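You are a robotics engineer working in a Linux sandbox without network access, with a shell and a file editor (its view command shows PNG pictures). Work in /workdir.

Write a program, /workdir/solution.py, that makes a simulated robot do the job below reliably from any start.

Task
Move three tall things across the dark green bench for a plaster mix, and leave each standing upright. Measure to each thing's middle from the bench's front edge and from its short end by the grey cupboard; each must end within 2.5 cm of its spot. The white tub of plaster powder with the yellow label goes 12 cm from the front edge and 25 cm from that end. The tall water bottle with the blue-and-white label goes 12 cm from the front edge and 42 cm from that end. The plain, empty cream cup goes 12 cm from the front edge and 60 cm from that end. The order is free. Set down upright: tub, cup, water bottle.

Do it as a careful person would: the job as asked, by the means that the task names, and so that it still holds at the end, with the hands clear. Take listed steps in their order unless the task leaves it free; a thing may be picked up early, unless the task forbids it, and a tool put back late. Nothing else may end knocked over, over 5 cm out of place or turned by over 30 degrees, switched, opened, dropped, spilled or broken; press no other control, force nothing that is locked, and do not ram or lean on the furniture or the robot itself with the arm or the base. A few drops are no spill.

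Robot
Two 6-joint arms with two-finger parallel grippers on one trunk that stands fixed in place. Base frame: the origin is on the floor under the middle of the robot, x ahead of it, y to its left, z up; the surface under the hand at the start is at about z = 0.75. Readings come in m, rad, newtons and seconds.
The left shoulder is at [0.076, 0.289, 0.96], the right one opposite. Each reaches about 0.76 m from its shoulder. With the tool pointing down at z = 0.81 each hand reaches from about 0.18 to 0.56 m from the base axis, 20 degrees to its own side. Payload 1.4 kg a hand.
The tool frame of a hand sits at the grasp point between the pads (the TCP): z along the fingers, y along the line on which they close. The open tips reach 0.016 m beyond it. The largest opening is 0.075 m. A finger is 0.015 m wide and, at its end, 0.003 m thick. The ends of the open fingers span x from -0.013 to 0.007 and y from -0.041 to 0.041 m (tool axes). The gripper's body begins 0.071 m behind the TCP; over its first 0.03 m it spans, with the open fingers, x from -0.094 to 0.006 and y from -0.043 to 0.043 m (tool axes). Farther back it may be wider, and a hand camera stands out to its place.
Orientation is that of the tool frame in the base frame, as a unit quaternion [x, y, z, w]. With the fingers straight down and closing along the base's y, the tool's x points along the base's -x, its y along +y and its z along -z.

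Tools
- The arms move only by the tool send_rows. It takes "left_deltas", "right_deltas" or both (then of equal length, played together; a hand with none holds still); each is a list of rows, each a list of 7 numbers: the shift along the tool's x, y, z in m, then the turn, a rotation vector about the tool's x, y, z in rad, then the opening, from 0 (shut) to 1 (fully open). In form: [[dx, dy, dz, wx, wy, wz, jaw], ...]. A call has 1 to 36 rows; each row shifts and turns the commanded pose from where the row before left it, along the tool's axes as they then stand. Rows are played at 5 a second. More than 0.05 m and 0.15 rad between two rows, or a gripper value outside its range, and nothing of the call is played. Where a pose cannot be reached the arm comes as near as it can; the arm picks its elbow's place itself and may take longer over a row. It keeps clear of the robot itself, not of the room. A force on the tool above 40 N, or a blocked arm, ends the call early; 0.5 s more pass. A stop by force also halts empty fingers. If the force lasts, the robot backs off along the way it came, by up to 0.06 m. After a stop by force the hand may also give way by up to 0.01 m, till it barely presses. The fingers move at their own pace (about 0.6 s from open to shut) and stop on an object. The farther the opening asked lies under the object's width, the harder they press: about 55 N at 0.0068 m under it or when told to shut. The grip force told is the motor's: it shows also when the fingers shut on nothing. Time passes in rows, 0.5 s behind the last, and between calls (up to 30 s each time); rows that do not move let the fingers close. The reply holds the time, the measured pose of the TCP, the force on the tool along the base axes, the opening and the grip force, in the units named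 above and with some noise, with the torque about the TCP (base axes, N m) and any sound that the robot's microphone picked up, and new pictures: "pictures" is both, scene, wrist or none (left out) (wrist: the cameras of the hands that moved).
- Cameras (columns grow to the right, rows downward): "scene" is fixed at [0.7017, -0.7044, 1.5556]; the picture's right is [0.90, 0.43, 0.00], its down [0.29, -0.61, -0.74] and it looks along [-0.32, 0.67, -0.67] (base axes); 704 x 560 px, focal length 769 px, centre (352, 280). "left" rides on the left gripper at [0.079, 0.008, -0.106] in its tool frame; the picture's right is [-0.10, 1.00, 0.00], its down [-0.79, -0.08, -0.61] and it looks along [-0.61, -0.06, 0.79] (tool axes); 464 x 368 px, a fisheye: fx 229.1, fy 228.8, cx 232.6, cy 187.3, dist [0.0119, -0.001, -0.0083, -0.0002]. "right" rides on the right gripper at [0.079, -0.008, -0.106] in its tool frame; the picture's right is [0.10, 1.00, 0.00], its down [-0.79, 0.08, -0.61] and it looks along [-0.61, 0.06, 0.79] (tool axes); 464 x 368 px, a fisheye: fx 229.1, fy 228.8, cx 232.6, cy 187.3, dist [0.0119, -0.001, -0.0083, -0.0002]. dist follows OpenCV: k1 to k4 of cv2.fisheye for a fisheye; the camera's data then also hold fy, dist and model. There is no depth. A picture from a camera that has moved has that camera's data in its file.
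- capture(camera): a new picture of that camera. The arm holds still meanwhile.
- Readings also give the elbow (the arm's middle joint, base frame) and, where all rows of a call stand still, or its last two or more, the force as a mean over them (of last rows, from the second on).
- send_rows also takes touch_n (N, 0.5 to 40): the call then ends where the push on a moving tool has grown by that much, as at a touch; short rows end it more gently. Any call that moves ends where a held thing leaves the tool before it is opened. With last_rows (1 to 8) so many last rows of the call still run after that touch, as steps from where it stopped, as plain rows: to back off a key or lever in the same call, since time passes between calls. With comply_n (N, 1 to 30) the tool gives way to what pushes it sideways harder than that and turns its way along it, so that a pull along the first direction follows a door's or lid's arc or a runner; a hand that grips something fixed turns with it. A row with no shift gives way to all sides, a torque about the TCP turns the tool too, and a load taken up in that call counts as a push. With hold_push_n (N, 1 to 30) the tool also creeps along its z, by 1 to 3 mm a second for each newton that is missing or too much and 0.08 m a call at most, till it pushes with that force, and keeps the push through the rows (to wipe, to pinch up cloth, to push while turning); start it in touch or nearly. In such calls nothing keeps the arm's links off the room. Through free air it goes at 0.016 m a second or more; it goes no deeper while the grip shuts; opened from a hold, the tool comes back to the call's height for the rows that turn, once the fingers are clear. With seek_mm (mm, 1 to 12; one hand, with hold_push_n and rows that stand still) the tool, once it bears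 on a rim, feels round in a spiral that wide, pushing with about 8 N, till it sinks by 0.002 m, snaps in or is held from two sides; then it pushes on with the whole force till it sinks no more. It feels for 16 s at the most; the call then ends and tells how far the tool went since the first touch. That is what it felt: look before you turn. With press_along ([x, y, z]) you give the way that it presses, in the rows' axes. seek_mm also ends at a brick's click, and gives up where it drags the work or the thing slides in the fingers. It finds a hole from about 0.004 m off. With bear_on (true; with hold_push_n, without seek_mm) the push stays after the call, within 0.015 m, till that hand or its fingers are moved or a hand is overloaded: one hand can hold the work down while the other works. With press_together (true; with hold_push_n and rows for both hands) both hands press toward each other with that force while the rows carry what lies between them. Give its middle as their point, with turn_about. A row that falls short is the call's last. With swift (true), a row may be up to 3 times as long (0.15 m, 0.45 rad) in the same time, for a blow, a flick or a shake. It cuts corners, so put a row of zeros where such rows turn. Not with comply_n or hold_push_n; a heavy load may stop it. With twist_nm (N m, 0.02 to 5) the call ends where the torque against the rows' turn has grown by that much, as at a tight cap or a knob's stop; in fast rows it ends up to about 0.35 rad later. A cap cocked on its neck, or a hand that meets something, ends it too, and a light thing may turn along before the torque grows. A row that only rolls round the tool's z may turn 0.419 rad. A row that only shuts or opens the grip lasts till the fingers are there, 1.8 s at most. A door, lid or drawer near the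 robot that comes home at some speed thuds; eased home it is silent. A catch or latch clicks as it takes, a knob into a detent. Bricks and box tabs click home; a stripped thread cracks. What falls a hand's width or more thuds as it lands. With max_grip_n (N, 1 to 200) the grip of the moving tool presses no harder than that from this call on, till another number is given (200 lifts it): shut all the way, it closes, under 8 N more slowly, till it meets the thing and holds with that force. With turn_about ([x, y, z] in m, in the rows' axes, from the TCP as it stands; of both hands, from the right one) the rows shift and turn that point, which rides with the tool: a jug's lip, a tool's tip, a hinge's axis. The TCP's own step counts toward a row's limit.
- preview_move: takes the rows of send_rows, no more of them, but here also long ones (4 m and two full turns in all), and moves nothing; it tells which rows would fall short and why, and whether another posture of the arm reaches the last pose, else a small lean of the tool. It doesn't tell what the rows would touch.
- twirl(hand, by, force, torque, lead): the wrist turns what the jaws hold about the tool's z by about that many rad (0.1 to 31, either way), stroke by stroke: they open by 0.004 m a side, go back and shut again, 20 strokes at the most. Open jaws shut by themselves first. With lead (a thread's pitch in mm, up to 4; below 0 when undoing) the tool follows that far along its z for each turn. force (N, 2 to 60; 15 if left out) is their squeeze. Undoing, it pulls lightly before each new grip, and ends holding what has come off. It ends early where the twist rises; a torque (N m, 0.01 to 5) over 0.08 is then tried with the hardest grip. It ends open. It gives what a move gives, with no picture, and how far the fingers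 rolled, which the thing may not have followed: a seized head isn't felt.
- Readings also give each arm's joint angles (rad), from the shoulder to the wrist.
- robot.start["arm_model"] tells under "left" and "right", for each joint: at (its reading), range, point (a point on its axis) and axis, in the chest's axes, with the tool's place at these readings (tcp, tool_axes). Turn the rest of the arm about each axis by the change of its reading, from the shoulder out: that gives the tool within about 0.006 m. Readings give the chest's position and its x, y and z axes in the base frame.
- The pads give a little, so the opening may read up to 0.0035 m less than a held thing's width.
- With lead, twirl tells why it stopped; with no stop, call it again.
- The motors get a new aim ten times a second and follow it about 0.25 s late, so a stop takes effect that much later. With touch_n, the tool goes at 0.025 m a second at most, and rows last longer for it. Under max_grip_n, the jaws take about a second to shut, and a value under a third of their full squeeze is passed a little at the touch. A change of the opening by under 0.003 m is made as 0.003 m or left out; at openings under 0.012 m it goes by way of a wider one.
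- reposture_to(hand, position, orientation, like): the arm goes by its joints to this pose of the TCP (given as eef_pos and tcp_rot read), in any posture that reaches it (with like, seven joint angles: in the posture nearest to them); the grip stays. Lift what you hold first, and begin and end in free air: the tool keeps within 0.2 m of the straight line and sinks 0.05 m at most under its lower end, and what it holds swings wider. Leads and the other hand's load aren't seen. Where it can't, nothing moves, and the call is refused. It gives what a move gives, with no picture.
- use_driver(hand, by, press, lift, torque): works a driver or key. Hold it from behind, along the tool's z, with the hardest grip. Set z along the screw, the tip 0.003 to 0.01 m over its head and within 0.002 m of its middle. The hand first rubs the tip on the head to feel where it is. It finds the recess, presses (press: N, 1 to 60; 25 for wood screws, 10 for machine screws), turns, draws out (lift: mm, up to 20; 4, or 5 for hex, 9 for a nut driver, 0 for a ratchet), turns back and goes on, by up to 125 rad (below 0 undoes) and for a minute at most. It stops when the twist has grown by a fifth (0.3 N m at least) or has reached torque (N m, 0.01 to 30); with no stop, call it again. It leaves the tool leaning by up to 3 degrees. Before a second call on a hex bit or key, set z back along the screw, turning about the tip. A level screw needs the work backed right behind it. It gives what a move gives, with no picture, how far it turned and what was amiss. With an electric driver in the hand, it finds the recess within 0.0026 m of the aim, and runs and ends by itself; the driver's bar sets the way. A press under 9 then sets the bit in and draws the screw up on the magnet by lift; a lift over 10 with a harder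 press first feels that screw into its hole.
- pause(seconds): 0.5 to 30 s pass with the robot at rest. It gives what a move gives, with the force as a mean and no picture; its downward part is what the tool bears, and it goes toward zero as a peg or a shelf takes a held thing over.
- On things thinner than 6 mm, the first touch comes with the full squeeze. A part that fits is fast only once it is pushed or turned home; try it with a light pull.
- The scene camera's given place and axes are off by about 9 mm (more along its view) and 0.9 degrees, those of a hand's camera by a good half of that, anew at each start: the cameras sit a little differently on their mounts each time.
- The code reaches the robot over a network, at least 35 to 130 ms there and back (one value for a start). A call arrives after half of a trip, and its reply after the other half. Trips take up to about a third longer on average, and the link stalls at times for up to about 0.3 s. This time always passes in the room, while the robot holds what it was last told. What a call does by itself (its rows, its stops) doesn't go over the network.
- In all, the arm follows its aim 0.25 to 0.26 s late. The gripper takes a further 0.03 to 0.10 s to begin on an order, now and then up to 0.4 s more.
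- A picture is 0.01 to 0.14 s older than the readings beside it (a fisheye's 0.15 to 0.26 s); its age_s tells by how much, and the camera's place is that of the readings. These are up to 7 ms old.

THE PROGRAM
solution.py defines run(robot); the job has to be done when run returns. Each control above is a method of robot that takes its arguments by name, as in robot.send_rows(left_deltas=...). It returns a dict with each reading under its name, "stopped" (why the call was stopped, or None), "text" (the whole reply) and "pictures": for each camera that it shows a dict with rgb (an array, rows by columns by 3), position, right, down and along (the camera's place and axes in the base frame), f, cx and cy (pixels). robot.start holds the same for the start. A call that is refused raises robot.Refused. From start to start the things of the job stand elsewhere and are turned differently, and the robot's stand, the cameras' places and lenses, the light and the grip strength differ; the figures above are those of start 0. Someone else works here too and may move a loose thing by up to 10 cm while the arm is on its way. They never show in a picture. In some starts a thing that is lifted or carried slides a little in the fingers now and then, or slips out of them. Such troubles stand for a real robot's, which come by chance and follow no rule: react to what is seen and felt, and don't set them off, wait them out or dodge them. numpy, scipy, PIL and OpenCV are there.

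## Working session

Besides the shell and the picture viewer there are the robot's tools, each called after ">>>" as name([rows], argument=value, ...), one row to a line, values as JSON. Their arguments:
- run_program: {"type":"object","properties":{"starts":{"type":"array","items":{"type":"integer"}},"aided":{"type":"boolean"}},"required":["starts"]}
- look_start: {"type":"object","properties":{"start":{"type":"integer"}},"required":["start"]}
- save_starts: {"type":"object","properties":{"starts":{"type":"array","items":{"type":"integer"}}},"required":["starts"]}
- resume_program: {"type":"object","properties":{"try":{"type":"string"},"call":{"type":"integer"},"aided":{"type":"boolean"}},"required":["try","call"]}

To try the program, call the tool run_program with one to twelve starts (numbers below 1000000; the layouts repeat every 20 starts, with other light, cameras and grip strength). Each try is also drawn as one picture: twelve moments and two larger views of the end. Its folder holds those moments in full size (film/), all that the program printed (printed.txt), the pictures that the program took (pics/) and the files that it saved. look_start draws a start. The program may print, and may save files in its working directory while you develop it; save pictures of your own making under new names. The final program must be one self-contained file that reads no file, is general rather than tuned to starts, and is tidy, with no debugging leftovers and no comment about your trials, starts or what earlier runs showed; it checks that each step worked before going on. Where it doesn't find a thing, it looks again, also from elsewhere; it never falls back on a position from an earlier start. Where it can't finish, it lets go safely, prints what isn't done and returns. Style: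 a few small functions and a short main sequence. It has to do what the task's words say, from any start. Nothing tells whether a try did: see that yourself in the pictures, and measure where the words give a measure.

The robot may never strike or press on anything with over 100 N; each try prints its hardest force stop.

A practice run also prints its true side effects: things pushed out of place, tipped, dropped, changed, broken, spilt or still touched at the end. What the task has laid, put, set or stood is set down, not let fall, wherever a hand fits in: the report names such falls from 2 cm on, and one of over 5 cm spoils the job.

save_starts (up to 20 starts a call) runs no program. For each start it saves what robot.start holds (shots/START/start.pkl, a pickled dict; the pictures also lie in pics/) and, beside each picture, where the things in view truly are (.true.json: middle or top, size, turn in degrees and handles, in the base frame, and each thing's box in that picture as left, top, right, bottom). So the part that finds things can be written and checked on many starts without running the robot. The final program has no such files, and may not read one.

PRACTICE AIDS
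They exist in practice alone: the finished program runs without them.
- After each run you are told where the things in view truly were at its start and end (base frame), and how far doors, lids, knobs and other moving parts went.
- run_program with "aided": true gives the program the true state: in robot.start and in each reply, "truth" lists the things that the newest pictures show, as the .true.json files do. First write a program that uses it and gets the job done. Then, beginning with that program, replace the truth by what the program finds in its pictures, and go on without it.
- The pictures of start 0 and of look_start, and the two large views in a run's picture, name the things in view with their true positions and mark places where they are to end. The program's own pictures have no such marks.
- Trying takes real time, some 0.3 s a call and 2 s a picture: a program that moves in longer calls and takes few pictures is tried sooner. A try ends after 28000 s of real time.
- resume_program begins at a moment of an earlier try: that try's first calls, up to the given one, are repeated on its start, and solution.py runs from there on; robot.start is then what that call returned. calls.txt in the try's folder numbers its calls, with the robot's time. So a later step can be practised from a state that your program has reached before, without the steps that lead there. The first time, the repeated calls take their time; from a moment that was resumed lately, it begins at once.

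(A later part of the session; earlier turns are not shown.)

>>> run_program(starts=[214,212,200,201,202,203,204,205,206,207,208,209])

```text
start 214: the program ran to its end; ended at 418 s after 306 calls; force stops 0; side effects: none; picture: runs/037_start214/film.png
truly, at the start (base frame, m): plaster tub middle [0.455, -0.317, 0.795], turned 22.0 degrees; workbench top [0.392, -0.308, 0.75], turned -135.0 degrees; instrument cup middle [0.455, -0.057, 0.798], turned 174.0 degrees; water bottle middle [0.776, -0.258, 0.856], turned 56.0 degrees; black phone middle [0.412, -0.454, 0.829], turned -91.0 degrees; yellow note middle [0.29, -0.547, 1.027], turned -135.0 degrees; white plastic dish middle [0.312, -0.544, 1.067], turned -135.0 degrees; grey phone stand middle [0.33, -0.53, 0.766], turned -141.0 degrees; plaster mixing spatula middle [0.645, -0.33, 0.755], turned -135.0 degrees; pair of casts in bite middle [0.431, -0.552, 0.78], turned -59.0 degrees; bagged cast middle [0.512, -0.57, 0.845], turned -133.0 degrees; lid middle [0.776, -0.258, 0.96], turned 56.0 degrees; pink wax wad middle [0.383, -0.582, 0.76], turned -150.0 degrees
truly, at the end (base frame, m): plaster tub middle [0.568, 0.212, 0.795], turned 92.0 degrees; workbench top [0.392, -0.308, 0.75], turned -135.0 degrees; instrument cup middle [0.326, -0.032, 0.798], turned 162.0 degrees; water bottle middle [0.445, 0.092, 0.856], turned 102.0 degrees; white plastic dish middle [0.312, -0.544, 1.067], turned -135.0 degrees; yellow note middle [0.29, -0.547, 1.027], turned -135.0 degrees; black phone middle [0.412, -0.454, 0.829], turned -91.0 degrees; blue job tray middle [0.431, -0.587, 1.074], turned -133.0 degrees; lid middle [0.445, 0.092, 0.96], turned 102.0 degrees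; beige note middle [0.209, -0.629, 1.012], turned -135.0 degrees; grey phone stand middle [0.33, -0.53, 0.766], turned -141.0 degrees; cream note middle [0.147, -0.681, 1.012], turned -135.0 degrees; pair of casts in bite middle [0.431, -0.552, 0.78], turned -59.0 degrees; bagged cast middle [0.301, -0.619, 0.796], turned 15.0 degrees; bagged cast middle [0.512, -0.57, 0.845], turned -133.0 degrees; pink wax wad middle [0.383, -0.582, 0.76], turned -150.0 degrees
truly, parts that move: top bench drawer unit drawer slides from 0 (shut) to 495 (open) mm: 0 at the start, 0 to 0 on the way, 0 at the end; kitchen scale tare button slides from 0 (shut) to 2 (open) mm: -0 at the start, -0 to -0 on the way, -0 at the end; articulator upper arm turns from 0 (shut) to 115 (open) degrees: -0 at the start, -0 to -0 on the way, -0 at the end; second bench drawer unit drawer slides from 0 (shut) to 495 (open) mm: 0 at the start, 0 to 0 on the way, 0 at the end
The tub stands 0.5 cm from its spot.
The bottle stands 0.3 cm from its spot.
The cup stands 1.1 cm from its spot.

start 212: the program ran to its end; ended at 384 s after 268 calls; force stops 0; side effects: none; picture: runs/037_start212/film.png
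truly, at the start (base frame, m): plaster tub middle [0.506, -0.321, 0.795], turned -140.0 degrees; workbench top [0.393, -0.308, 0.75], turned -135.0 degrees; instrument cup middle [0.532, 0.073, 0.798], turned -34.0 degrees; water bottle middle [0.674, -0.129, 0.856], turned -100.0 degrees; black phone middle [0.412, -0.454, 0.829], turned -91.0 degrees; lid middle [0.674, -0.129, 0.96], turned -100.0 degrees; yellow note middle [0.29, -0.547, 1.027], turned -135.0 degrees; white plastic dish middle [0.312, -0.544, 1.067], turned -135.0 degrees; grey phone stand middle [0.33, -0.53, 0.766], turned -141.0 degrees
truly, at the end (base frame, m): plaster tub middle [0.57, 0.212, 0.795], turned -75.0 degrees; workbench top [0.393, -0.308, 0.75], turned -135.0 degrees; instrument cup middle [0.32, -0.027, 0.798], turned -70.0 degrees; water bottle middle [0.456, 0.093, 0.856], turned -70.0 degrees; white plastic dish middle [0.312, -0.544, 1.067], turned -135.0 degrees; yellow note middle [0.29, -0.547, 1.027], turned -135.0 degrees; black phone middle [0.412, -0.454, 0.829], turned -91.0 degrees; blue job tray middle [0.431, -0.587, 1.074], turned -133.0 degrees; beige note middle [0.209, -0.629, 1.012], turned -135.0 degrees; lid middle [0.456, 0.093, 0.96], turned -70.0 degrees; grey phone stand middle [0.33, -0.53, 0.766], turned -141.0 degrees; yellow study cast middle [0.288, -0.684, 1.074], turned -145.0 degrees; cream note middle [0.147, -0.681, 1.012], turned -135.0 degrees; pair of casts in bite middle [0.432, -0.552, 0.78], turned -59.0 degrees; bagged cast middle [0.301, -0.619, 0.796], turned 15.0 degrees; bagged cast middle [0.512, -0.57, 0.845], turned -133.0 degrees
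truly, parts that move: kitchen scale tare button slides from 0 (shut) to 2 (open) mm: -0 at the start, -0 to -0 on the way, -0 at the end; top bench drawer unit drawer slides from 0 (shut) to 495 (open) mm: 0 at the start, 0 to 0 on the way, 0 at the end; articulator upper arm turns from 0 (shut) to 115 (open) degrees: -0 at the start, -0 to -0 on the way, -0 at the end; second bench drawer unit drawer slides from 0 (shut) to 495 (open) mm: 0 at the start, 0 to 0 on the way, 0 at the end
Starting over: the cup is not where it was.
The tub stands 0.6 cm from its spot.
The bottle stands 1.2 cm from its spot.
The cup stands 1.0 cm from its spot.

start 200: the program ran to its end; ended at 343 s after 251 calls; force stops 0; side effects: none; picture: runs/037_start200/film.png
truly, at the start (base frame, m): plaster tub middle [0.532, -0.231, 0.795], turned -90.0 degrees; workbench top [0.595, -0.29, 0.75], turned -90.0 degrees; instrument cup middle [0.314, 0.052, 0.798], turned 36.0 degrees; water bottle middle [0.675, -0.009, 0.856], turned 168.0 degrees; green mixing bowl middle [0.53, 0.16, 0.788], turned -90.0 degrees; kitchen scale tare button middle [0.494, 0.275, 0.769], slid to -0.0 (shut 0.0, open 0.002); lid middle [0.675, -0.009, 0.96], turned 168.0 degrees; articulator upper arm middle [0.651, 0.21, 0.804], turned to -0.0 degrees (shut 0.0, open 115.0); kitchen scale middle [0.58, 0.33, 0.759], turned -90.0 degrees; top bench drawer unit drawer middle [0.499, 0.15, 0.636], slid to 0.0 (shut 0.0, open 0.495); brass hinge articulator middle [0.665, 0.21, 0.785], turned -90.0 degrees; water beaker middle [0.69, 0.13, 0.798], turned -90.0 degrees; yellow note middle [0.692, -0.532, 1.027], turned -90.0 degrees
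truly, at the end (base frame, m): plaster tub middle [0.344, 0.2, 0.795], turned -24.0 degrees; workbench top [0.595, -0.29, 0.75], turned -90.0 degrees; instrument cup middle [0.348, -0.151, 0.798], turned 6.0 degrees; water bottle middle [0.351, 0.035, 0.856], turned -168.0 degrees; lid middle [0.351, 0.035, 0.96], turned -168.0 degrees; kitchen scale tare button middle [0.494, 0.275, 0.769], slid to -0.0 (shut 0.0, open 0.002); kitchen scale middle [0.58, 0.33, 0.759], turned -90.0 degrees; green mixing bowl middle [0.53, 0.16, 0.788], turned -90.0 degrees
truly, parts that move: kitchen scale tare button slides from 0 (shut) to 2 (open) mm: -0 at the start, -0 to -0 on the way, -0 at the end; articulator upper arm turns from 0 (shut) to 115 (open) degrees: -0 at the start, -0 to -0 on the way, -0 at the end; top bench drawer unit drawer slides from 0 (shut) to 495 (open) mm: 0 at the start, 0 to 0 on the way, 0 at the end; second bench drawer unit drawer slides from 0 (shut) to 495 (open) mm: 0 at the start, 0 to 0 on the way, 0 at the end
Starting over: the tub has slid in the fingers.
The tub stands 0.5 cm from its spot.
The bottle stands 0.6 cm from its spot.
The cup stands 0.1 cm from its spot.

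start 201: the program ran to its end; ended at 261 s after 187 calls; force stops 0; side effects: none; picture: runs/037_start201/film.png
truly, at the start (base frame, m): plaster tub middle [0.462, -0.13, 0.795], turned -142.0 degrees; workbench top [0.595, -0.34, 0.75], turned -90.0 degrees; instrument cup middle [0.368, 0.021, 0.798], turned -134.0 degrees; water bottle middle [0.609, -0.041, 0.856], turned -19.0 degrees; lid middle [0.609, -0.041, 0.96], turned -19.0 degrees; green mixing bowl middle [0.537, 0.11, 0.788], turned -90.0 degrees; kitchen scale tare button middle [0.501, 0.225, 0.769], slid to -0.0 (shut 0.0, open 0.002); top bench drawer unit drawer middle [0.499, 0.1, 0.636], slid to 0.0 (shut 0.0, open 0.495)
truly, at the end (base frame, m): plaster tub middle [0.348, 0.142, 0.795], turned -108.0 degrees; workbench top [0.595, -0.34, 0.75], turned -90.0 degrees; instrument cup middle [0.347, -0.201, 0.798], turned -159.0 degrees; water bottle middle [0.346, -0.024, 0.856], turned 0.0 degrees; lid middle [0.346, -0.024, 0.96], turned 0.0 degrees; kitchen scale tare button middle [0.501, 0.225, 0.769], slid to -0.0 (shut 0.0, open 0.002); kitchen scale middle [0.587, 0.28, 0.759], turned -90.0 degrees
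truly, parts that move: kitchen scale tare button slides from 0 (shut) to 2 (open) mm: -0 at the start, -0 to -0 on the way, -0 at the end; top bench drawer unit drawer slides from 0 (shut) to 495 (open) mm: 0 at the start, 0 to 0 on the way, 0 at the end; articulator upper arm turns from 0 (shut) to 115 (open) degrees: -0 at the start, -0 to -0 on the way, -0 at the end; second bench drawer unit drawer slides from 0 (shut) to 495 (open) mm: 0 at the start, 0 to 0 on the way, 0 at the end
The tub stands 0.7 cm from its spot.
The bottle stands 0.4 cm from its spot.
The cup stands 0.2 cm from its spot.

start 202: the program ran to its end; ended at 340 s after 233 calls; force stops 0; side effects: none; picture: runs/037_start202/film.png
truly, at the start (base frame, m): plaster tub middle [0.622, -0.078, 0.795], turned -3.0 degrees; workbench top [0.645, -0.29, 0.75], turned -90.0 degrees; instrument cup middle [0.51, 0.028, 0.798], turned -86.0 degrees; water bottle middle [0.743, -0.039, 0.856], turned 26.0 degrees; top bench drawer unit drawer middle [0.549, 0.15, 0.636], slid to 0.0 (shut 0.0, open 0.495); green mixing bowl middle [0.684, 0.16, 0.788], turned -90.0 degrees; kitchen scale tare button middle [0.648, 0.275, 0.769], slid to -0.0 (shut 0.0, open 0.002); lid middle [0.743, -0.039, 0.96], turned 26.0 degrees
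truly, at the end (base frame, m): plaster tub middle [0.399, 0.2, 0.795], turned 41.0 degrees; workbench top [0.645, -0.29, 0.75], turned -90.0 degrees; instrument cup middle [0.405, -0.136, 0.798], turned -107.0 degrees; water bottle middle [0.407, 0.036, 0.856], turned 50.0 degrees; lid middle [0.407, 0.036, 0.96], turned 50.0 degrees
truly, parts that move: top bench drawer unit drawer slides from 0 (shut) to 495 (open) mm: 0 at the start, 0 to 0 on the way, 0 at the end; kitchen scale tare button slides from 0 (shut) to 2 (open) mm: -0 at the start, -0 to -0 on the way, -0 at the end; articulator upper arm turns from 0 (shut) to 115 (open) degrees: -0 at the start, -0 to -0 on the way, -0 at the end; second bench drawer unit drawer slides from 0 (shut) to 495 (open) mm: 0 at the start, 0 to 0 on the way, 0 at the end
Starting over: something on the bench seems to have been moved.
The tub stands 0.1 cm from its spot.
The bottle stands 1.0 cm from its spot.
The cup stands 1.5 cm from its spot.

start 203: the program ran to its end; ended at 285 s after 212 calls; force stops 0; side effects: none; picture: runs/037_start203/film.png
truly, at the start (base frame, m): plaster tub middle [0.564, -0.181, 0.795], turned -116.0 degrees; workbench top [0.595, -0.29, 0.75], turned -90.0 degrees; instrument cup middle [0.471, -0.004, 0.798], turned 137.0 degrees; water bottle middle [0.663, -0.024, 0.856], turned 9.0 degrees; green mixing bowl middle [0.632, 0.16, 0.788], turned -90.0 degrees; lid middle [0.663, -0.024, 0.96], turned 9.0 degrees; top bench drawer unit drawer middle [0.499, 0.15, 0.636], slid to 0.0 (shut 0.0, open 0.495); yellow note middle [0.692, -0.532, 1.027], turned -90.0 degrees
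truly, at the end (base frame, m): plaster tub middle [0.351, 0.2, 0.795], turned -74.0 degrees; workbench top [0.595, -0.29, 0.75], turned -90.0 degrees; instrument cup middle [0.349, -0.15, 0.798], turned 129.0 degrees; water bottle middle [0.355, 0.033, 0.856], turned 34.0 degrees; lid middle [0.355, 0.033, 0.96], turned 34.0 degrees
truly, parts that move: top bench drawer unit drawer slides from 0 (shut) to 495 (open) mm: 0 at the start, 0 to 0 on the way, 0 at the end; articulator upper arm turns from 0 (shut) to 115 (open) degrees: -0 at the start, -0 to -0 on the way, -0 at the end; kitchen scale tare button slides from 0 (shut) to 2 (open) mm: -0 at the start, -0 to -0 on the way, -0 at the end; second bench drawer unit drawer slides from 0 (shut) to 495 (open) mm: 0 at the start, 0 to 0 on the way, 0 at the end
The tub stands 0.3 cm from its spot.
The bottle stands 0.7 cm from its spot.
The cup stands 0.0 cm from its spot.

start 204: the program ran to its end; ended at 314 s after 211 calls; force stops 0; side effects: none; picture: runs/037_start204/film.png
truly, at the start (base frame, m): plaster tub middle [0.426, -0.168, 0.795], turned 3.0 degrees; workbench top [0.595, -0.34, 0.75], turned -90.0 degrees; instrument cup middle [0.311, -0.058, 0.798], turned -60.0 degrees; water bottle middle [0.565, -0.014, 0.856], turned -128.0 degrees; green mixing bowl middle [0.508, 0.11, 0.788], turned -90.0 degrees; lid middle [0.565, -0.014, 0.96], turned -128.0 degrees; kitchen scale tare button middle [0.472, 0.225, 0.769], slid to -0.0 (shut 0.0, open 0.002); articulator upper arm middle [0.629, 0.16, 0.804], turned to -0.0 degrees (shut 0.0, open 115.0); kitchen scale middle [0.558, 0.28, 0.759], turned -90.0 degrees; brass hinge articulator middle [0.643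, 0.16, 0.785], turned -90.0 degrees; top bench drawer unit drawer middle [0.499, 0.1, 0.636], slid to 0.0 (shut 0.0, open 0.495); water beaker middle [0.668, 0.08, 0.798], turned -90.0 degrees
truly, at the end (base frame, m): plaster tub middle [0.354, 0.147, 0.795], turned 38.0 degrees; workbench top [0.595, -0.34, 0.75], turned -90.0 degrees; instrument cup middle [0.349, -0.199, 0.798], turned -81.0 degrees; water bottle middle [0.352, -0.02, 0.856], turned -113.0 degrees; lid middle [0.352, -0.02, 0.96], turned -113.0 degrees; kitchen scale tare button middle [0.472, 0.225, 0.769], slid to -0.0 (shut 0.0, open 0.002); kitchen scale middle [0.558, 0.28, 0.759], turned -90.0 degrees; green mixing bowl middle [0.508, 0.11, 0.788], turned -90.0 degrees
truly, parts that move: kitchen scale tare button slides from 0 (shut) to 2 (open) mm: -0 at the start, -0 to -0 on the way, -0 at the end; articulator upper arm turns from 0 (shut) to 115 (open) degrees: -0 at the start, -0 to -0 on the way, -0 at the end; top bench drawer unit drawer slides from 0 (shut) to 495 (open) mm: 0 at the start, 0 to 0 on the way, 0 at the end; second bench drawer unit drawer slides from 0 (shut) to 495 (open) mm: 0 at the start, 0 to 0 on the way, 0 at the end
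Starting over: something on the bench seems to have been moved.
The tub stands 0.6 cm from its spot.
The bottle stands 0.3 cm from its spot.
The cup stands 0.0 cm from its spot.

start 205: the program ran to its end; ended at 256 s after 193 calls; force stops 0; side effects: none; picture: runs/037_start205/film.png
truly, at the start (base frame, m): plaster tub middle [0.355, -0.259, 0.795], turned 172.0 degrees; workbench top [0.595, -0.39, 0.75], turned -90.0 degrees; instrument cup middle [0.355, -0.125, 0.798], turned -78.0 degrees; water bottle middle [0.644, -0.097, 0.856], turned -56.0 degrees; green mixing bowl middle [0.497, 0.06, 0.788], turned -90.0 degrees; kitchen scale tare button middle [0.461, 0.175, 0.769], slid to -0.0 (shut 0.0, open 0.002); lid middle [0.644, -0.097, 0.96], turned -56.0 degrees; articulator upper arm middle [0.618, 0.11, 0.804], turned to -0.0 degrees (shut 0.0, open 115.0); kitchen scale middle [0.547, 0.23, 0.759], turned -90.0 degrees; top bench drawer unit drawer middle [0.499, 0.05, 0.636], slid to 0.0 (shut 0.0, open 0.495); brass hinge articulator middle [0.632, 0.11, 0.785], turned -90.0 degrees; black phone middle [0.713, -0.48, 0.829], turned -46.0 degrees; water beaker middle [0.657, 0.03, 0.798], turned -90.0 degrees
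truly, at the end (base frame, m): plaster tub middle [0.354, 0.106, 0.795], turned -141.0 degrees; workbench top [0.595, -0.39, 0.75], turned -90.0 degrees; instrument cup middle [0.347, -0.247, 0.798], turned -97.0 degrees; water bottle middle [0.355, -0.061, 0.856], turned -37.0 degrees; lid middle [0.355, -0.061, 0.96], turned -37.0 degrees; kitchen scale tare button middle [0.461, 0.175, 0.769], slid to -0.0 (shut 0.0, open 0.002); kitchen scale middle [0.547, 0.23, 0.759], turned -90.0 degrees
truly, parts that move: kitchen scale tare button slides from 0 (shut) to 2 (open) mm: -0 at the start, -0 to -0 on the way, -0 at the end; articulator upper arm turns from 0 (shut) to 115 (open) degrees: -0 at the start, -0 to -0 on the way, -0 at the end; top bench drawer unit drawer slides from 0 (shut) to 495 (open) mm: 0 at the start, 0 to 0 on the way, 0 at the end; second bench drawer unit drawer slides from 0 (shut) to 495 (open) mm: 0 at the start, 0 to 0 on the way, 0 at the end
The tub stands 0.7 cm from its spot.
The bottle stands 1.0 cm from its spot.
The cup stands 0.3 cm from its spot.

start 206: the program ran to its end; ended at 267 s after 198 calls; force stops 0; side effects: none; picture: runs/037_start206/film.png
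truly, at the start (base frame, m): plaster tub middle [0.515, -0.1, 0.795], turned 146.0 degrees; workbench top [0.595, -0.34, 0.75], turned -90.0 degrees; instrument cup middle [0.412, 0.024, 0.798], turned -1.0 degrees; water bottle middle [0.715, -0.017, 0.856], turned -165.0 degrees; green mixing bowl middle [0.58, 0.153, 0.788], turned -90.0 degrees; top bench drawer unit drawer middle [0.499, 0.1, 0.636], slid to 0.0 (shut 0.0, open 0.495); kitchen scale middle [0.63, 0.323, 0.759], turned -90.0 degrees; articulator upper arm middle [0.701, 0.203, 0.804], turned to -0.0 degrees (shut 0.0, open 115.0); lid middle [0.715, -0.017, 0.96], turned -165.0 degrees
truly, at the end (base frame, m): plaster tub middle [0.345, 0.151, 0.795], turned -179.0 degrees; workbench top [0.595, -0.34, 0.75], turned -90.0 degrees; instrument cup middle [0.348, -0.2, 0.798], turned -24.0 degrees; water bottle middle [0.345, -0.019, 0.856], turned -145.0 degrees; lid middle [0.345, -0.019, 0.96], turned -145.0 degrees; kitchen scale tare button middle [0.544, 0.268, 0.769], slid to -0.0 (shut 0.0, open 0.002)
truly, parts that move: top bench drawer unit drawer slides from 0 (shut) to 495 (open) mm: 0 at the start, 0 to 0 on the way, 0 at the end; articulator upper arm turns from 0 (shut) to 115 (open) degrees: -0 at the start, -0 to -0 on the way, -0 at the end; kitchen scale tare button slides from 0 (shut) to 2 (open) mm: -0 at the start, -0 to -0 on the way, -0 at the end; second bench drawer unit drawer slides from 0 (shut) to 495 (open) mm: 0 at the start, 0 to 0 on the way, 0 at the end
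The tub stands 0.4 cm from its spot.
The bottle stands 0.4 cm from its spot.
The cup stands 0.2 cm from its spot.

start 207: the program ran to its end; ended at 281 s after 213 calls; force stops 0; side effects: none; picture: runs/037_start207/film.png
truly, at the start (base frame, m): plaster tub middle [0.571, -0.212, 0.795], turned -97.0 degrees; workbench top [0.595, -0.39, 0.75], turned -90.0 degrees; instrument cup middle [0.513, -0.061, 0.798], turned -64.0 degrees; water bottle middle [0.72, -0.121, 0.856], turned 78.0 degrees; top bench drawer unit drawer middle [0.499, 0.05, 0.636], slid to 0.0 (shut 0.0, open 0.495); green mixing bowl middle [0.636, 0.06, 0.788], turned -90.0 degrees; lid middle [0.72, -0.121, 0.96], turned 78.0 degrees
truly, at the end (base frame, m): plaster tub middle [0.357, 0.098, 0.795], turned -54.0 degrees; workbench top [0.595, -0.39, 0.75], turned -90.0 degrees; instrument cup middle [0.345, -0.25, 0.798], turned -82.0 degrees; water bottle middle [0.356, -0.067, 0.856], turned 102.0 degrees; lid middle [0.356, -0.067, 0.96], turned 102.0 degrees
truly, parts that move: top bench drawer unit drawer slides from 0 (shut) to 495 (open) mm: 0 at the start, 0 to 0 on the way, 0 at the end; articulator upper arm turns from 0 (shut) to 115 (open) degrees: -0 at the start, -0 to -0 on the way, -0 at the end; kitchen scale tare button slides from 0 (shut) to 2 (open) mm: -0 at the start, -0 to -0 on the way, -0 at the end; second bench drawer unit drawer slides from 0 (shut) to 495 (open) mm: 0 at the start, 0 to 0 on the way, 0 at the end
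The tub stands 0.8 cm from its spot.
The bottle stands 0.7 cm from its spot.
The cup stands 0.3 cm from its spot.

start 208: the program ran to its end; ended at 250 s after 189 calls; force stops 0; side effects: none; picture: runs/037_start208/film.png
truly, at the start (base frame, m): plaster tub middle [0.44, -0.365, 0.795], turned -34.0 degrees; workbench top [0.545, -0.39, 0.75], turned -90.0 degrees; instrument cup middle [0.293, -0.128, 0.798], turned 144.0 degrees; water bottle middle [0.478, -0.137, 0.856], turned -78.0 degrees; lid middle [0.478, -0.137, 0.96], turned -78.0 degrees; green mixing bowl middle [0.474, 0.06, 0.788], turned -90.0 degrees; kitchen scale tare button middle [0.438, 0.175, 0.769], slid to -0.0 (shut 0.0, open 0.002); articulator upper arm middle [0.595, 0.11, 0.804], turned to -0.0 degrees (shut 0.0, open 115.0); kitchen scale middle [0.524, 0.23, 0.759], turned -90.0 degrees; brass hinge articulator middle [0.609, 0.11, 0.785], turned -90.0 degrees; water beaker middle [0.634, 0.03, 0.798], turned -90.0 degrees
truly, at the end (base frame, m): plaster tub middle [0.301, 0.094, 0.795], turned 44.0 degrees; workbench top [0.545, -0.39, 0.75], turned -90.0 degrees; instrument cup middle [0.297, -0.245, 0.798], turned 115.0 degrees; water bottle middle [0.298, -0.072, 0.856], turned -54.0 degrees; lid middle [0.298, -0.072, 0.96], turned -54.0 degrees; kitchen scale tare button middle [0.438, 0.175, 0.769], slid to -0.0 (shut 0.0, open 0.002); kitchen scale middle [0.524, 0.23, 0.759], turned -90.0 degrees
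truly, parts that move: kitchen scale tare button slides from 0 (shut) to 2 (open) mm: -0 at the start, -0 to -0 on the way, -0 at the end; articulator upper arm turns from 0 (shut) to 115 (open) degrees: -0 at the start, -0 to -0 on the way, -0 at the end; top bench drawer unit drawer slides from 0 (shut) to 495 (open) mm: 0 at the start, 0 to 0 on the way, 0 at the end
The tub stands 0.7 cm from its spot.
The bottle stands 0.5 cm from its spot.
The cup stands 0.3 cm from its spot.

start 209: the program ran to its end; ended at 274 s after 202 calls; force stops 0; side effects: none; picture: runs/037_start209/film.png
truly, at the start (base frame, m): plaster tub middle [0.536, -0.193, 0.795], turned -32.0 degrees; workbench top [0.645, -0.34, 0.75], turned -90.0 degrees; instrument cup middle [0.374, 0.036, 0.798], turned -86.0 degrees; water bottle middle [0.69, -0.051, 0.856], turned -24.0 degrees; green mixing bowl middle [0.583, 0.11, 0.788], turned -90.0 degrees; kitchen scale tare button middle [0.547, 0.225, 0.769], slid to -0.0 (shut 0.0, open 0.002); lid middle [0.69, -0.051, 0.96], turned -24.0 degrees; top bench drawer unit drawer middle [0.549, 0.1, 0.636], slid to 0.0 (shut 0.0, open 0.495); kitchen scale middle [0.633, 0.28, 0.759], turned -90.0 degrees; articulator upper arm middle [0.704, 0.16, 0.804], turned to -0.0 degrees (shut 0.0, open 115.0); brass hinge articulator middle [0.718, 0.16, 0.785], turned -90.0 degrees
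truly, at the end (base frame, m): plaster tub middle [0.4, 0.139, 0.795], turned 7.0 degrees; workbench top [0.645, -0.34, 0.75], turned -90.0 degrees; instrument cup middle [0.398, -0.197, 0.798], turned -115.0 degrees; water bottle middle [0.403, -0.019, 0.856], turned -5.0 degrees; lid middle [0.403, -0.019, 0.96], turned -5.0 degrees; kitchen scale tare button middle [0.547, 0.225, 0.769], slid to -0.0 (shut 0.0, open 0.002)
truly, parts that move: kitchen scale tare button slides from 0 (shut) to 2 (open) mm: -0 at the start, -0 to -0 on the way, -0 at the end; top bench drawer unit drawer slides from 0 (shut) to 495 (open) mm: 0 at the start, 0 to 0 on the way, 0 at the end; articulator upper arm turns from 0 (shut) to 115 (open) degrees: -0 at the start, -0 to -0 on the way, -0 at the end; second bench drawer unit drawer slides from 0 (shut) to 495 (open) mm: 0 at the start, 0 to 0 on the way, 0 at the end
The tub stands 1.0 cm from its spot.
The bottle stands 0.4 cm from its spot.
The cup stands 0.3 cm from its spot.
```

>>> run_program(starts=[210,211,213,215,216,217,218,219,222,228,232,234])

```text
start 210: the program ran to its end; ended at 266 s after 206 calls; force stops 0; side effects: none; picture: runs/038_start210/film.png
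truly, at the start (base frame, m): plaster tub middle [0.669, -0.255, 0.795], turned 71.0 degrees; workbench top [0.595, -0.34, 0.75], turned -90.0 degrees; instrument cup middle [0.455, -0.073, 0.798], turned -134.0 degrees; water bottle middle [0.669, -0.074, 0.856], turned -77.0 degrees; lid middle [0.669, -0.074, 0.96], turned -77.0 degrees; green mixing bowl middle [0.646, 0.11, 0.788], turned -90.0 degrees; top bench drawer unit drawer middle [0.499, 0.1, 0.636], slid to 0.0 (shut 0.0, open 0.495)
truly, at the end (base frame, m): plaster tub middle [0.357, 0.146, 0.795], turned 134.0 degrees; workbench top [0.595, -0.34, 0.75], turned -90.0 degrees; instrument cup middle [0.346, -0.194, 0.798], turned -144.0 degrees; water bottle middle [0.352, -0.019, 0.856], turned -53.0 degrees; lid middle [0.352, -0.019, 0.96], turned -53.0 degrees
truly, parts that move: top bench drawer unit drawer slides from 0 (shut) to 495 (open) mm: 0 at the start, 0 to 0 on the way, 0 at the end; kitchen scale tare button slides from 0 (shut) to 2 (open) mm: -0 at the start, -0 to -0 on the way, -0 at the end; articulator upper arm turns from 0 (shut) to 115 (open) degrees: -0 at the start, -0 to -0 on the way, -0 at the end; second bench drawer unit drawer slides from 0 (shut) to 495 (open) mm: 0 at the start, 0 to 0 on the way, 0 at the end
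The tub stands 1.0 cm from its spot.
The bottle stands 0.4 cm from its spot.
The cup stands 0.6 cm from its spot.

start 211: the program ran to its end; ended at 272 s after 210 calls; force stops 0; side effects: none; picture: runs/038_start211/film.png
truly, at the start (base frame, m): plaster tub middle [0.712, -0.216, 0.795], turned -127.0 degrees; workbench top [0.645, -0.34, 0.75], turned -90.0 degrees; instrument cup middle [0.496, -0.014, 0.798], turned -23.0 degrees; water bottle middle [0.716, -0.009, 0.856], turned -27.0 degrees; green mixing bowl middle [0.63, 0.158, 0.788], turned -90.0 degrees; kitchen scale tare button middle [0.594, 0.273, 0.769], slid to -0.0 (shut 0.0, open 0.002); top bench drawer unit drawer middle [0.549, 0.1, 0.636], slid to 0.0 (shut 0.0, open 0.495); lid middle [0.716, -0.009, 0.96], turned -27.0 degrees
truly, at the end (base frame, m): plaster tub middle [0.406, 0.147, 0.795], turned -72.0 degrees; workbench top [0.645, -0.34, 0.75], turned -90.0 degrees; instrument cup middle [0.395, -0.197, 0.798], turned -35.0 degrees; water bottle middle [0.408, -0.014, 0.856], turned -11.0 degrees; lid middle [0.408, -0.014, 0.96], turned -11.0 degrees
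truly, parts that move: kitchen scale tare button slides from 0 (shut) to 2 (open) mm: -0 at the start, -0 to -0 on the way, -0 at the end; top bench drawer unit drawer slides from 0 (shut) to 495 (open) mm: 0 at the start, 0 to 0 on the way, 0 at the end; articulator upper arm turns from 0 (shut) to 115 (open) degrees: -0 at the start, -0 to -0 on the way, -0 at the end; second bench drawer unit drawer slides from 0 (shut) to 495 (open) mm: 0 at the start, 0 to 0 on the way, 0 at the end
The tub stands 0.8 cm from its spot.
The bottle stands 1.1 cm from its spot.
The cup stands 0.5 cm from its spot.

start 213: the program ran to its end; ended at 333 s after 253 calls; force stops 0; side effects: none; picture: runs/038_start213/film.png
truly, at the start (base frame, m): plaster tub middle [0.651, -0.248, 0.795], turned -82.0 degrees; workbench top [0.595, -0.39, 0.75], turned -90.0 degrees; instrument cup middle [0.424, -0.123, 0.798], turned -180.0 degrees; water bottle middle [0.725, -0.076, 0.856], turned -145.0 degrees; kitchen scale tare button middle [0.578, 0.175, 0.769], slid to -0.0 (shut 0.0, open 0.002); green mixing bowl middle [0.614, 0.06, 0.788], turned -90.0 degrees; top bench drawer unit drawer middle [0.499, 0.05, 0.636], slid to 0.0 (shut 0.0, open 0.495)
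truly, at the end (base frame, m): plaster tub middle [0.35, 0.099, 0.795], turned -20.0 degrees; workbench top [0.595, -0.39, 0.75], turned -90.0 degrees; instrument cup middle [0.35, -0.248, 0.798], turned 164.0 degrees; water bottle middle [0.35, -0.068, 0.856], turned -124.0 degrees; lid middle [0.35, -0.068, 0.96], turned -124.0 degrees
truly, parts that move: kitchen scale tare button slides from 0 (shut) to 2 (open) mm: -0 at the start, -0 to -0 on the way, -0 at the end; top bench drawer unit drawer slides from 0 (shut) to 495 (open) mm: 0 at the start, 0 to 0 on the way, 0 at the end; articulator upper arm turns from 0 (shut) to 115 (open) degrees: -0 at the start, -0 to -0 on the way, -0 at the end; second bench drawer unit drawer slides from 0 (shut) to 495 (open) mm: 0 at the start, 0 to 0 on the way, 0 at the end
Starting over: the tub has slid in the fingers.
The tub stands 0.2 cm from its spot.
The bottle stands 0.3 cm from its spot.
The cup stands 0.3 cm from its spot.

start 215: the program ran to its end; ended at 318 s after 232 calls; force stops 0; side effects: none; picture: runs/038_start215/film.png
truly, at the start (base frame, m): plaster tub middle [0.589, -0.172, 0.795], turned 77.0 degrees; workbench top [0.595, -0.34, 0.75], turned -90.0 degrees; instrument cup middle [0.465, 0.032, 0.798], turned 104.0 degrees; water bottle middle [0.66, -0.002, 0.856], turned -71.0 degrees; lid middle [0.66, -0.002, 0.96], turned -71.0 degrees; green mixing bowl middle [0.58, 0.165, 0.788], turned -90.0 degrees; kitchen scale tare button middle [0.544, 0.28, 0.769], slid to -0.0 (shut 0.0, open 0.002); top bench drawer unit drawer middle [0.499, 0.1, 0.636], slid to 0.0 (shut 0.0, open 0.495)
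truly, at the end (base frame, m): plaster tub middle [0.357, 0.149, 0.795], turned 117.0 degrees; workbench top [0.595, -0.34, 0.75], turned -90.0 degrees; instrument cup middle [0.349, -0.197, 0.798], turned 89.0 degrees; water bottle middle [0.357, -0.019, 0.856], turned -53.0 degrees; lid middle [0.357, -0.019, 0.96], turned -53.0 degrees; kitchen scale tare button middle [0.544, 0.28, 0.769], slid to -0.0 (shut 0.0, open 0.002)
truly, parts that move: kitchen scale tare button slides from 0 (shut) to 2 (open) mm: -0 at the start, -0 to -0 on the way, -0 at the end; top bench drawer unit drawer slides from 0 (shut) to 495 (open) mm: 0 at the start, 0 to 0 on the way, 0 at the end; articulator upper arm turns from 0 (shut) to 115 (open) degrees: -0 at the start, -0 to -0 on the way, -0 at the end; second bench drawer unit drawer slides from 0 (shut) to 495 (open) mm: 0 at the start, 0 to 0 on the way, 0 at the end
Starting over: something on the bench seems to have been moved.
The tub stands 1.0 cm from its spot.
The bottle stands 0.8 cm from its spot.
The cup stands 0.3 cm from its spot.

start 216: the program ran to its end; ended at 248 s after 192 calls; force stops 0; side effects: none; picture: runs/038_start216/film.png
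truly, at the start (base frame, m): plaster tub middle [0.494, -0.166, 0.795], turned 20.0 degrees; workbench top [0.595, -0.39, 0.75], turned -90.0 degrees; instrument cup middle [0.379, -0.034, 0.798], turned 143.0 degrees; water bottle middle [0.722, -0.107, 0.856], turned 50.0 degrees; green mixing bowl middle [0.58, 0.095, 0.788], turned -90.0 degrees; kitchen scale tare button middle [0.544, 0.21, 0.769], slid to -0.0 (shut 0.0, open 0.002); top bench drawer unit drawer middle [0.499, 0.05, 0.636], slid to 0.0 (shut 0.0, open 0.495); lid middle [0.722, -0.107, 0.96], turned 50.0 degrees
truly, at the end (base frame, m): plaster tub middle [0.352, 0.097, 0.795], turned 61.0 degrees; workbench top [0.595, -0.39, 0.75], turned -90.0 degrees; instrument cup middle [0.349, -0.246, 0.798], turned 113.0 degrees; water bottle middle [0.354, -0.066, 0.856], turned 73.0 degrees; lid middle [0.354, -0.066, 0.96], turned 73.0 degrees
truly, parts that move: kitchen scale tare button slides from 0 (shut) to 2 (open) mm: -0 at the start, -0 to -0 on the way, -0 at the end; top bench drawer unit drawer slides from 0 (shut) to 495 (open) mm: 0 at the start, 0 to 0 on the way, 0 at the end; articulator upper arm turns from 0 (shut) to 115 (open) degrees: -0 at the start, -0 to -0 on the way, -0 at the end; second bench drawer unit drawer slides from 0 (shut) to 495 (open) mm: 0 at the start, 0 to 0 on the way, 0 at the end
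The tub stands 0.4 cm from its spot.
The bottle stands 0.6 cm from its spot.
The cup stands 0.2 cm from its spot.

start 217: the program ran to its end; ended at 328 s after 231 calls; force stops 0; side effects: none; picture: runs/038_start217/film.png
truly, at the start (base frame, m): plaster tub middle [0.434, -0.237, 0.795], turned -10.0 degrees; workbench top [0.595, -0.34, 0.75], turned -90.0 degrees; instrument cup middle [0.474, -0.01, 0.798], turned 61.0 degrees; water bottle middle [0.68, -0.059, 0.856], turned 15.0 degrees; green mixing bowl middle [0.537, 0.11, 0.788], turned -90.0 degrees; kitchen scale tare button middle [0.501, 0.225, 0.769], slid to -0.0 (shut 0.0, open 0.002); lid middle [0.68, -0.059, 0.96], turned 15.0 degrees; top bench drawer unit drawer middle [0.499, 0.1, 0.636], slid to 0.0 (shut 0.0, open 0.495); articulator upper arm middle [0.658, 0.16, 0.804], turned to -0.0 degrees (shut 0.0, open 115.0); kitchen scale middle [0.587, 0.28, 0.759], turned -90.0 degrees
truly, at the end (base frame, m): plaster tub middle [0.35, 0.151, 0.795], turned 42.0 degrees; workbench top [0.595, -0.34, 0.75], turned -90.0 degrees; instrument cup middle [0.349, -0.197, 0.798], turned 40.0 degrees; water bottle middle [0.35, -0.014, 0.856], turned 38.0 degrees; lid middle [0.35, -0.014, 0.96], turned 38.0 degrees; kitchen scale middle [0.587, 0.28, 0.759], turned -90.0 degrees
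truly, parts that move: kitchen scale tare button slides from 0 (shut) to 2 (open) mm: -0 at the start, -0 to -0 on the way, -0 at the end; top bench drawer unit drawer slides from 0 (shut) to 495 (open) mm: 0 at the start, 0 to 0 on the way, 0 at the end; articulator upper arm turns from 0 (shut) to 115 (open) degrees: -0 at the start, -0 to -0 on the way, -0 at the end; second bench drawer unit drawer slides from 0 (shut) to 495 (open) mm: 0 at the start, 0 to 0 on the way, 0 at the end
Starting over: the cup is not where it was.
The tub stands 0.3 cm from its spot.
The bottle stands 0.7 cm from its spot.
The cup stands 0.3 cm from its spot.

start 218: the program ran to its end; ended at 257 s after 198 calls; force stops 0; side effects: none; picture: runs/038_start218/film.png
truly, at the start (base frame, m): plaster tub middle [0.558, -0.359, 0.795], turned 83.0 degrees; workbench top [0.595, -0.39, 0.75], turned -90.0 degrees; instrument cup middle [0.39, -0.169, 0.798], turned 145.0 degrees; water bottle middle [0.659, -0.138, 0.856], turned 80.0 degrees; green mixing bowl middle [0.48, 0.06, 0.788], turned -90.0 degrees; kitchen scale tare button middle [0.444, 0.175, 0.769], slid to -0.0 (shut 0.0, open 0.002); articulator upper arm middle [0.601, 0.11, 0.804], turned to -0.0 degrees (shut 0.0, open 115.0); kitchen scale middle [0.53, 0.23, 0.759], turned -90.0 degrees; lid middle [0.659, -0.138, 0.96], turned 80.0 degrees; brass hinge articulator middle [0.615, 0.11, 0.785], turned -90.0 degrees; water beaker middle [0.64, 0.03, 0.798], turned -90.0 degrees; black phone middle [0.713, -0.48, 0.829], turned -46.0 degrees
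truly, at the end (base frame, m): plaster tub middle [0.345, 0.09, 0.795], turned 144.0 degrees; workbench top [0.595, -0.39, 0.75], turned -90.0 degrees; instrument cup middle [0.347, -0.245, 0.798], turned 135.0 degrees; water bottle middle [0.351, -0.073, 0.856], turned 104.0 degrees; lid middle [0.351, -0.073, 0.96], turned 104.0 degrees; kitchen scale tare button middle [0.444, 0.175, 0.769], slid to -0.0 (shut 0.0, open 0.002); kitchen scale middle [0.53, 0.23, 0.759], turned -90.0 degrees
truly, parts that move: kitchen scale tare button slides from 0 (shut) to 2 (open) mm: -0 at the start, -0 to -0 on the way, -0 at the end; articulator upper arm turns from 0 (shut) to 115 (open) degrees: -0 at the start, -0 to -0 on the way, -0 at the end; top bench drawer unit drawer slides from 0 (shut) to 495 (open) mm: 0 at the start, 0 to 0 on the way, 0 at the end; second bench drawer unit drawer slides from 0 (shut) to 495 (open) mm: 0 at the start, 0 to 0 on the way, 0 at the end
The tub stands 0.9 cm from its spot.
The bottle stands 0.4 cm from its spot.
The cup stands 0.5 cm from its spot.

start 219: the program ran to its end; ended at 269 s after 200 calls; force stops 0; side effects: none; picture: runs/038_start219/film.png
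truly, at the start (base frame, m): plaster tub middle [0.594, -0.301, 0.795], turned 91.0 degrees; workbench top [0.645, -0.34, 0.75], turned -90.0 degrees; instrument cup middle [0.486, -0.101, 0.798], turned -167.0 degrees; water bottle middle [0.681, -0.037, 0.856], turned 146.0 degrees; green mixing bowl middle [0.529, 0.11, 0.788], turned -90.0 degrees; kitchen scale tare button middle [0.493, 0.225, 0.769], slid to -0.0 (shut 0.0, open 0.002); articulator upper arm middle [0.65, 0.16, 0.804], turned to -0.0 degrees (shut 0.0, open 115.0); lid middle [0.681, -0.037, 0.96], turned 146.0 degrees; kitchen scale middle [0.579, 0.28, 0.759], turned -90.0 degrees; top bench drawer unit drawer middle [0.549, 0.1, 0.636], slid to 0.0 (shut 0.0, open 0.495); brass hinge articulator middle [0.664, 0.16, 0.785], turned -90.0 degrees
truly, at the end (base frame, m): plaster tub middle [0.402, 0.147, 0.795], turned 150.0 degrees; workbench top [0.645, -0.34, 0.75], turned -90.0 degrees; instrument cup middle [0.4, -0.198, 0.798], turned 180.0 degrees; water bottle middle [0.408, -0.018, 0.856], turned 163.0 degrees; lid middle [0.408, -0.018, 0.96], turned 163.0 degrees; kitchen scale tare button middle [0.493, 0.225, 0.769], slid to -0.0 (shut 0.0, open 0.002); kitchen scale middle [0.579, 0.28, 0.759], turned -90.0 degrees
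truly, parts that move: kitchen scale tare button slides from 0 (shut) to 2 (open) mm: -0 at the start, -0 to -0 on the way, -0 at the end; articulator upper arm turns from 0 (shut) to 115 (open) degrees: -0 at the start, -0 to -0 on the way, -0 at the end; top bench drawer unit drawer slides from 0 (shut) to 495 (open) mm: 0 at the start, 0 to 0 on the way, 0 at the end; second bench drawer unit drawer slides from 0 (shut) to 495 (open) mm: 0 at the start, 0 to 0 on the way, 0 at the end
The tub stands 0.4 cm from its spot.
The bottle stands 0.9 cm from its spot.
The cup stands 0.2 cm from its spot.

start 222: the program ran to its end; ended at 316 s after 230 calls; force stops 0; side effects: none; picture: runs/038_start222/film.png
truly, at the start (base frame, m): plaster tub middle [0.622, -0.078, 0.795], turned -3.0 degrees; workbench top [0.645, -0.29, 0.75], turned -90.0 degrees; instrument cup middle [0.51, 0.028, 0.798], turned -86.0 degrees; water bottle middle [0.743, -0.039, 0.856], turned 26.0 degrees; green mixing bowl middle [0.684, 0.16, 0.788], turned -90.0 degrees; top bench drawer unit drawer middle [0.549, 0.15, 0.636], slid to 0.0 (shut 0.0, open 0.495); lid middle [0.743, -0.039, 0.96], turned 26.0 degrees
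truly, at the end (base frame, m): plaster tub middle [0.4, 0.199, 0.795], turned 36.0 degrees; workbench top [0.645, -0.29, 0.75], turned -90.0 degrees; instrument cup middle [0.406, -0.139, 0.798], turned -129.0 degrees; water bottle middle [0.409, 0.038, 0.856], turned 49.0 degrees; lid middle [0.409, 0.038, 0.96], turned 49.0 degrees
truly, parts that move: top bench drawer unit drawer slides from 0 (shut) to 495 (open) mm: 0 at the start, 0 to 0 on the way, 0 at the end; kitchen scale tare button slides from 0 (shut) to 2 (open) mm: -0 at the start, -0 to -0 on the way, -0 at the end; articulator upper arm turns from 0 (shut) to 115 (open) degrees: -0 at the start, -0 to -0 on the way, -0 at the end; second bench drawer unit drawer slides from 0 (shut) to 495 (open) mm: 0 at the start, 0 to 0 on the way, 0 at the end
Starting over: something on the bench seems to have been moved.
The tub stands 0.3 cm from its spot.
The bottle stands 1.3 cm from its spot.
The cup stands 1.2 cm from its spot.

start 228: the program ran to its end; ended at 264 s after 189 calls; force stops 0; side effects: none; picture: runs/038_start228/film.png
truly, at the start (base frame, m): plaster tub middle [0.44, -0.365, 0.795], turned -34.0 degrees; workbench top [0.545, -0.39, 0.75], turned -90.0 degrees; instrument cup middle [0.293, -0.128, 0.798], turned 144.0 degrees; water bottle middle [0.478, -0.137, 0.856], turned -78.0 degrees; lid middle [0.478, -0.137, 0.96], turned -78.0 degrees; green mixing bowl middle [0.474, 0.06, 0.788], turned -90.0 degrees; kitchen scale tare button middle [0.438, 0.175, 0.769], slid to -0.0 (shut 0.0, open 0.002); articulator upper arm middle [0.595, 0.11, 0.804], turned to -0.0 degrees (shut 0.0, open 115.0); top bench drawer unit drawer middle [0.449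, 0.05, 0.636], slid to 0.0 (shut 0.0, open 0.495); kitchen scale middle [0.524, 0.23, 0.759], turned -90.0 degrees; brass hinge articulator middle [0.609, 0.11, 0.785], turned -90.0 degrees; water beaker middle [0.634, 0.03, 0.798], turned -90.0 degrees
truly, at the end (base frame, m): plaster tub middle [0.302, 0.103, 0.795], turned 39.0 degrees; workbench top [0.545, -0.39, 0.75], turned -90.0 degrees; instrument cup middle [0.297, -0.246, 0.798], turned 118.0 degrees; water bottle middle [0.302, -0.067, 0.856], turned -55.0 degrees; lid middle [0.302, -0.067, 0.96], turned -55.0 degrees; kitchen scale tare button middle [0.438, 0.175, 0.769], slid to -0.0 (shut 0.0, open 0.002); kitchen scale middle [0.524, 0.23, 0.759], turned -90.0 degrees
truly, parts that move: kitchen scale tare button slides from 0 (shut) to 2 (open) mm: -0 at the start, -0 to -0 on the way, -0 at the end; articulator upper arm turns from 0 (shut) to 115 (open) degrees: -0 at the start, -0 to -0 on the way, -0 at the end; top bench drawer unit drawer slides from 0 (shut) to 495 (open) mm: 0 at the start, 0 to 0 on the way, 0 at the end; second bench drawer unit drawer slides from 0 (shut) to 495 (open) mm: 0 at the start, 0 to 0 on the way, 0 at the end
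The tub stands 0.4 cm from its spot.
The bottle stands 0.3 cm from its spot.
The cup stands 0.2 cm from its spot.

start 232: the program ran to its end; ended at 400 s after 309 calls; force stops 0; side effects: none; picture: runs/038_start232/film.png
truly, at the start (base frame, m): plaster tub middle [0.506, -0.321, 0.795], turned -140.0 degrees; workbench top [0.393, -0.308, 0.75], turned -135.0 degrees; instrument cup middle [0.532, 0.073, 0.798], turned -34.0 degrees; water bottle middle [0.674, -0.129, 0.856], turned -100.0 degrees; black phone middle [0.412, -0.454, 0.829], turned -91.0 degrees; lid middle [0.674, -0.129, 0.96], turned -100.0 degrees
truly, at the end (base frame, m): plaster tub middle [0.57, 0.216, 0.795], turned -68.0 degrees; workbench top [0.393, -0.308, 0.75], turned -135.0 degrees; instrument cup middle [0.321, -0.034, 0.798], turned -60.0 degrees; water bottle middle [0.442, 0.093, 0.856], turned -71.0 degrees; white plastic dish middle [0.312, -0.544, 1.067], turned -135.0 degrees; yellow note middle [0.29, -0.547, 1.027], turned -135.0 degrees; black phone middle [0.412, -0.454, 0.829], turned -91.0 degrees; lid middle [0.442, 0.093, 0.96], turned -71.0 degrees; blue job tray middle [0.431, -0.587, 1.074], turned -133.0 degrees; beige note middle [0.209, -0.629, 1.012], turned -135.0 degrees; grey phone stand middle [0.33, -0.53, 0.766], turned -141.0 degrees; cream note middle [0.147, -0.681, 1.012], turned -135.0 degrees; pair of casts in bite middle [0.432, -0.552, 0.78], turned -59.0 degrees; bagged cast middle [0.301, -0.619, 0.796], turned 15.0 degrees; bagged cast middle [0.512, -0.57, 0.845], turned -133.0 degrees; pink wax wad middle [0.383, -0.582, 0.76], turned -150.0 degrees
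truly, parts that move: kitchen scale tare button slides from 0 (shut) to 2 (open) mm: -0 at the start, -0 to -0 on the way, -0 at the end; top bench drawer unit drawer slides from 0 (shut) to 495 (open) mm: 0 at the start, 0 to 0 on the way, 0 at the end; articulator upper arm turns from 0 (shut) to 115 (open) degrees: -0 at the start, -0 to -0 on the way, -0 at the end; second bench drawer unit drawer slides from 0 (shut) to 495 (open) mm: 0 at the start, 0 to 0 on the way, 0 at the end
Starting over: something on the bench seems to have been moved.
Starting over: something on the bench seems to have been moved.
The tub stands 0.9 cm from its spot.
The bottle stands 0.3 cm from its spot.
The cup stands 0.6 cm from its spot.

start 234: the program ran to its end; ended at 372 s after 267 calls; force stops 0; side effects: none; picture: runs/038_start234/film.png
truly, at the start (base frame, m): plaster tub middle [0.455, -0.317, 0.795], turned 22.0 degrees; workbench top [0.392, -0.308, 0.75], turned -135.0 degrees; instrument cup middle [0.455, -0.057, 0.798], turned 174.0 degrees; water bottle middle [0.776, -0.258, 0.856], turned 56.0 degrees; black phone middle [0.412, -0.454, 0.829], turned -91.0 degrees; yellow note middle [0.29, -0.547, 1.027], turned -135.0 degrees; white plastic dish middle [0.312, -0.544, 1.067], turned -135.0 degrees; grey phone stand middle [0.33, -0.53, 0.766], turned -141.0 degrees; blue job tray middle [0.431, -0.587, 1.074], turned -133.0 degrees; pair of casts in bite middle [0.431, -0.552, 0.78], turned -59.0 degrees; plaster mixing spatula middle [0.645, -0.33, 0.755], turned -135.0 degrees; bagged cast middle [0.512, -0.57, 0.845], turned -133.0 degrees; pink wax wad middle [0.383, -0.582, 0.76], turned -150.0 degrees; bagged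 cast middle [0.508, -0.573, 0.807], turned 45.0 degrees; lid middle [0.776, -0.258, 0.96], turned 56.0 degrees; bagged cast middle [0.301, -0.619, 0.796], turned 15.0 degrees
truly, at the end (base frame, m): plaster tub middle [0.567, 0.211, 0.795], turned 91.0 degrees; workbench top [0.392, -0.308, 0.75], turned -135.0 degrees; instrument cup middle [0.322, -0.031, 0.798], turned 167.0 degrees; water bottle middle [0.46, 0.09, 0.856], turned 98.0 degrees; white plastic dish middle [0.312, -0.544, 1.067], turned -135.0 degrees; yellow note middle [0.29, -0.547, 1.027], turned -135.0 degrees; black phone middle [0.412, -0.454, 0.829], turned -91.0 degrees; blue job tray middle [0.431, -0.587, 1.074], turned -133.0 degrees; beige note middle [0.209, -0.629, 1.012], turned -135.0 degrees; lid middle [0.46, 0.09, 0.96], turned 98.0 degrees; grey phone stand middle [0.33, -0.53, 0.766], turned -141.0 degrees; cream note middle [0.147, -0.681, 1.012], turned -135.0 degrees; pair of casts in bite middle [0.431, -0.552, 0.78], turned -59.0 degrees; bagged cast middle [0.301, -0.619, 0.796], turned 15.0 degrees; bagged cast middle [0.512, -0.57, 0.845], turned -133.0 degrees; pink wax wad middle [0.383, -0.582, 0.76], turned -150.0 degrees
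truly, parts that move: top bench drawer unit drawer slides from 0 (shut) to 495 (open) mm: 0 at the start, 0 to 0 on the way, 0 at the end; kitchen scale tare button slides from 0 (shut) to 2 (open) mm: -0 at the start, -0 to -0 on the way, -0 at the end; articulator upper arm turns from 0 (shut) to 115 (open) degrees: -0 at the start, -0 to -0 on the way, -0 at the end; second bench drawer unit drawer slides from 0 (shut) to 495 (open) mm: 0 at the start, 0 to 0 on the way, 0 at the end
The tub stands 0.3 cm from its spot.
The bottle stands 1.6 cm from its spot.
The cup stands 0.7 cm from its spot.
```

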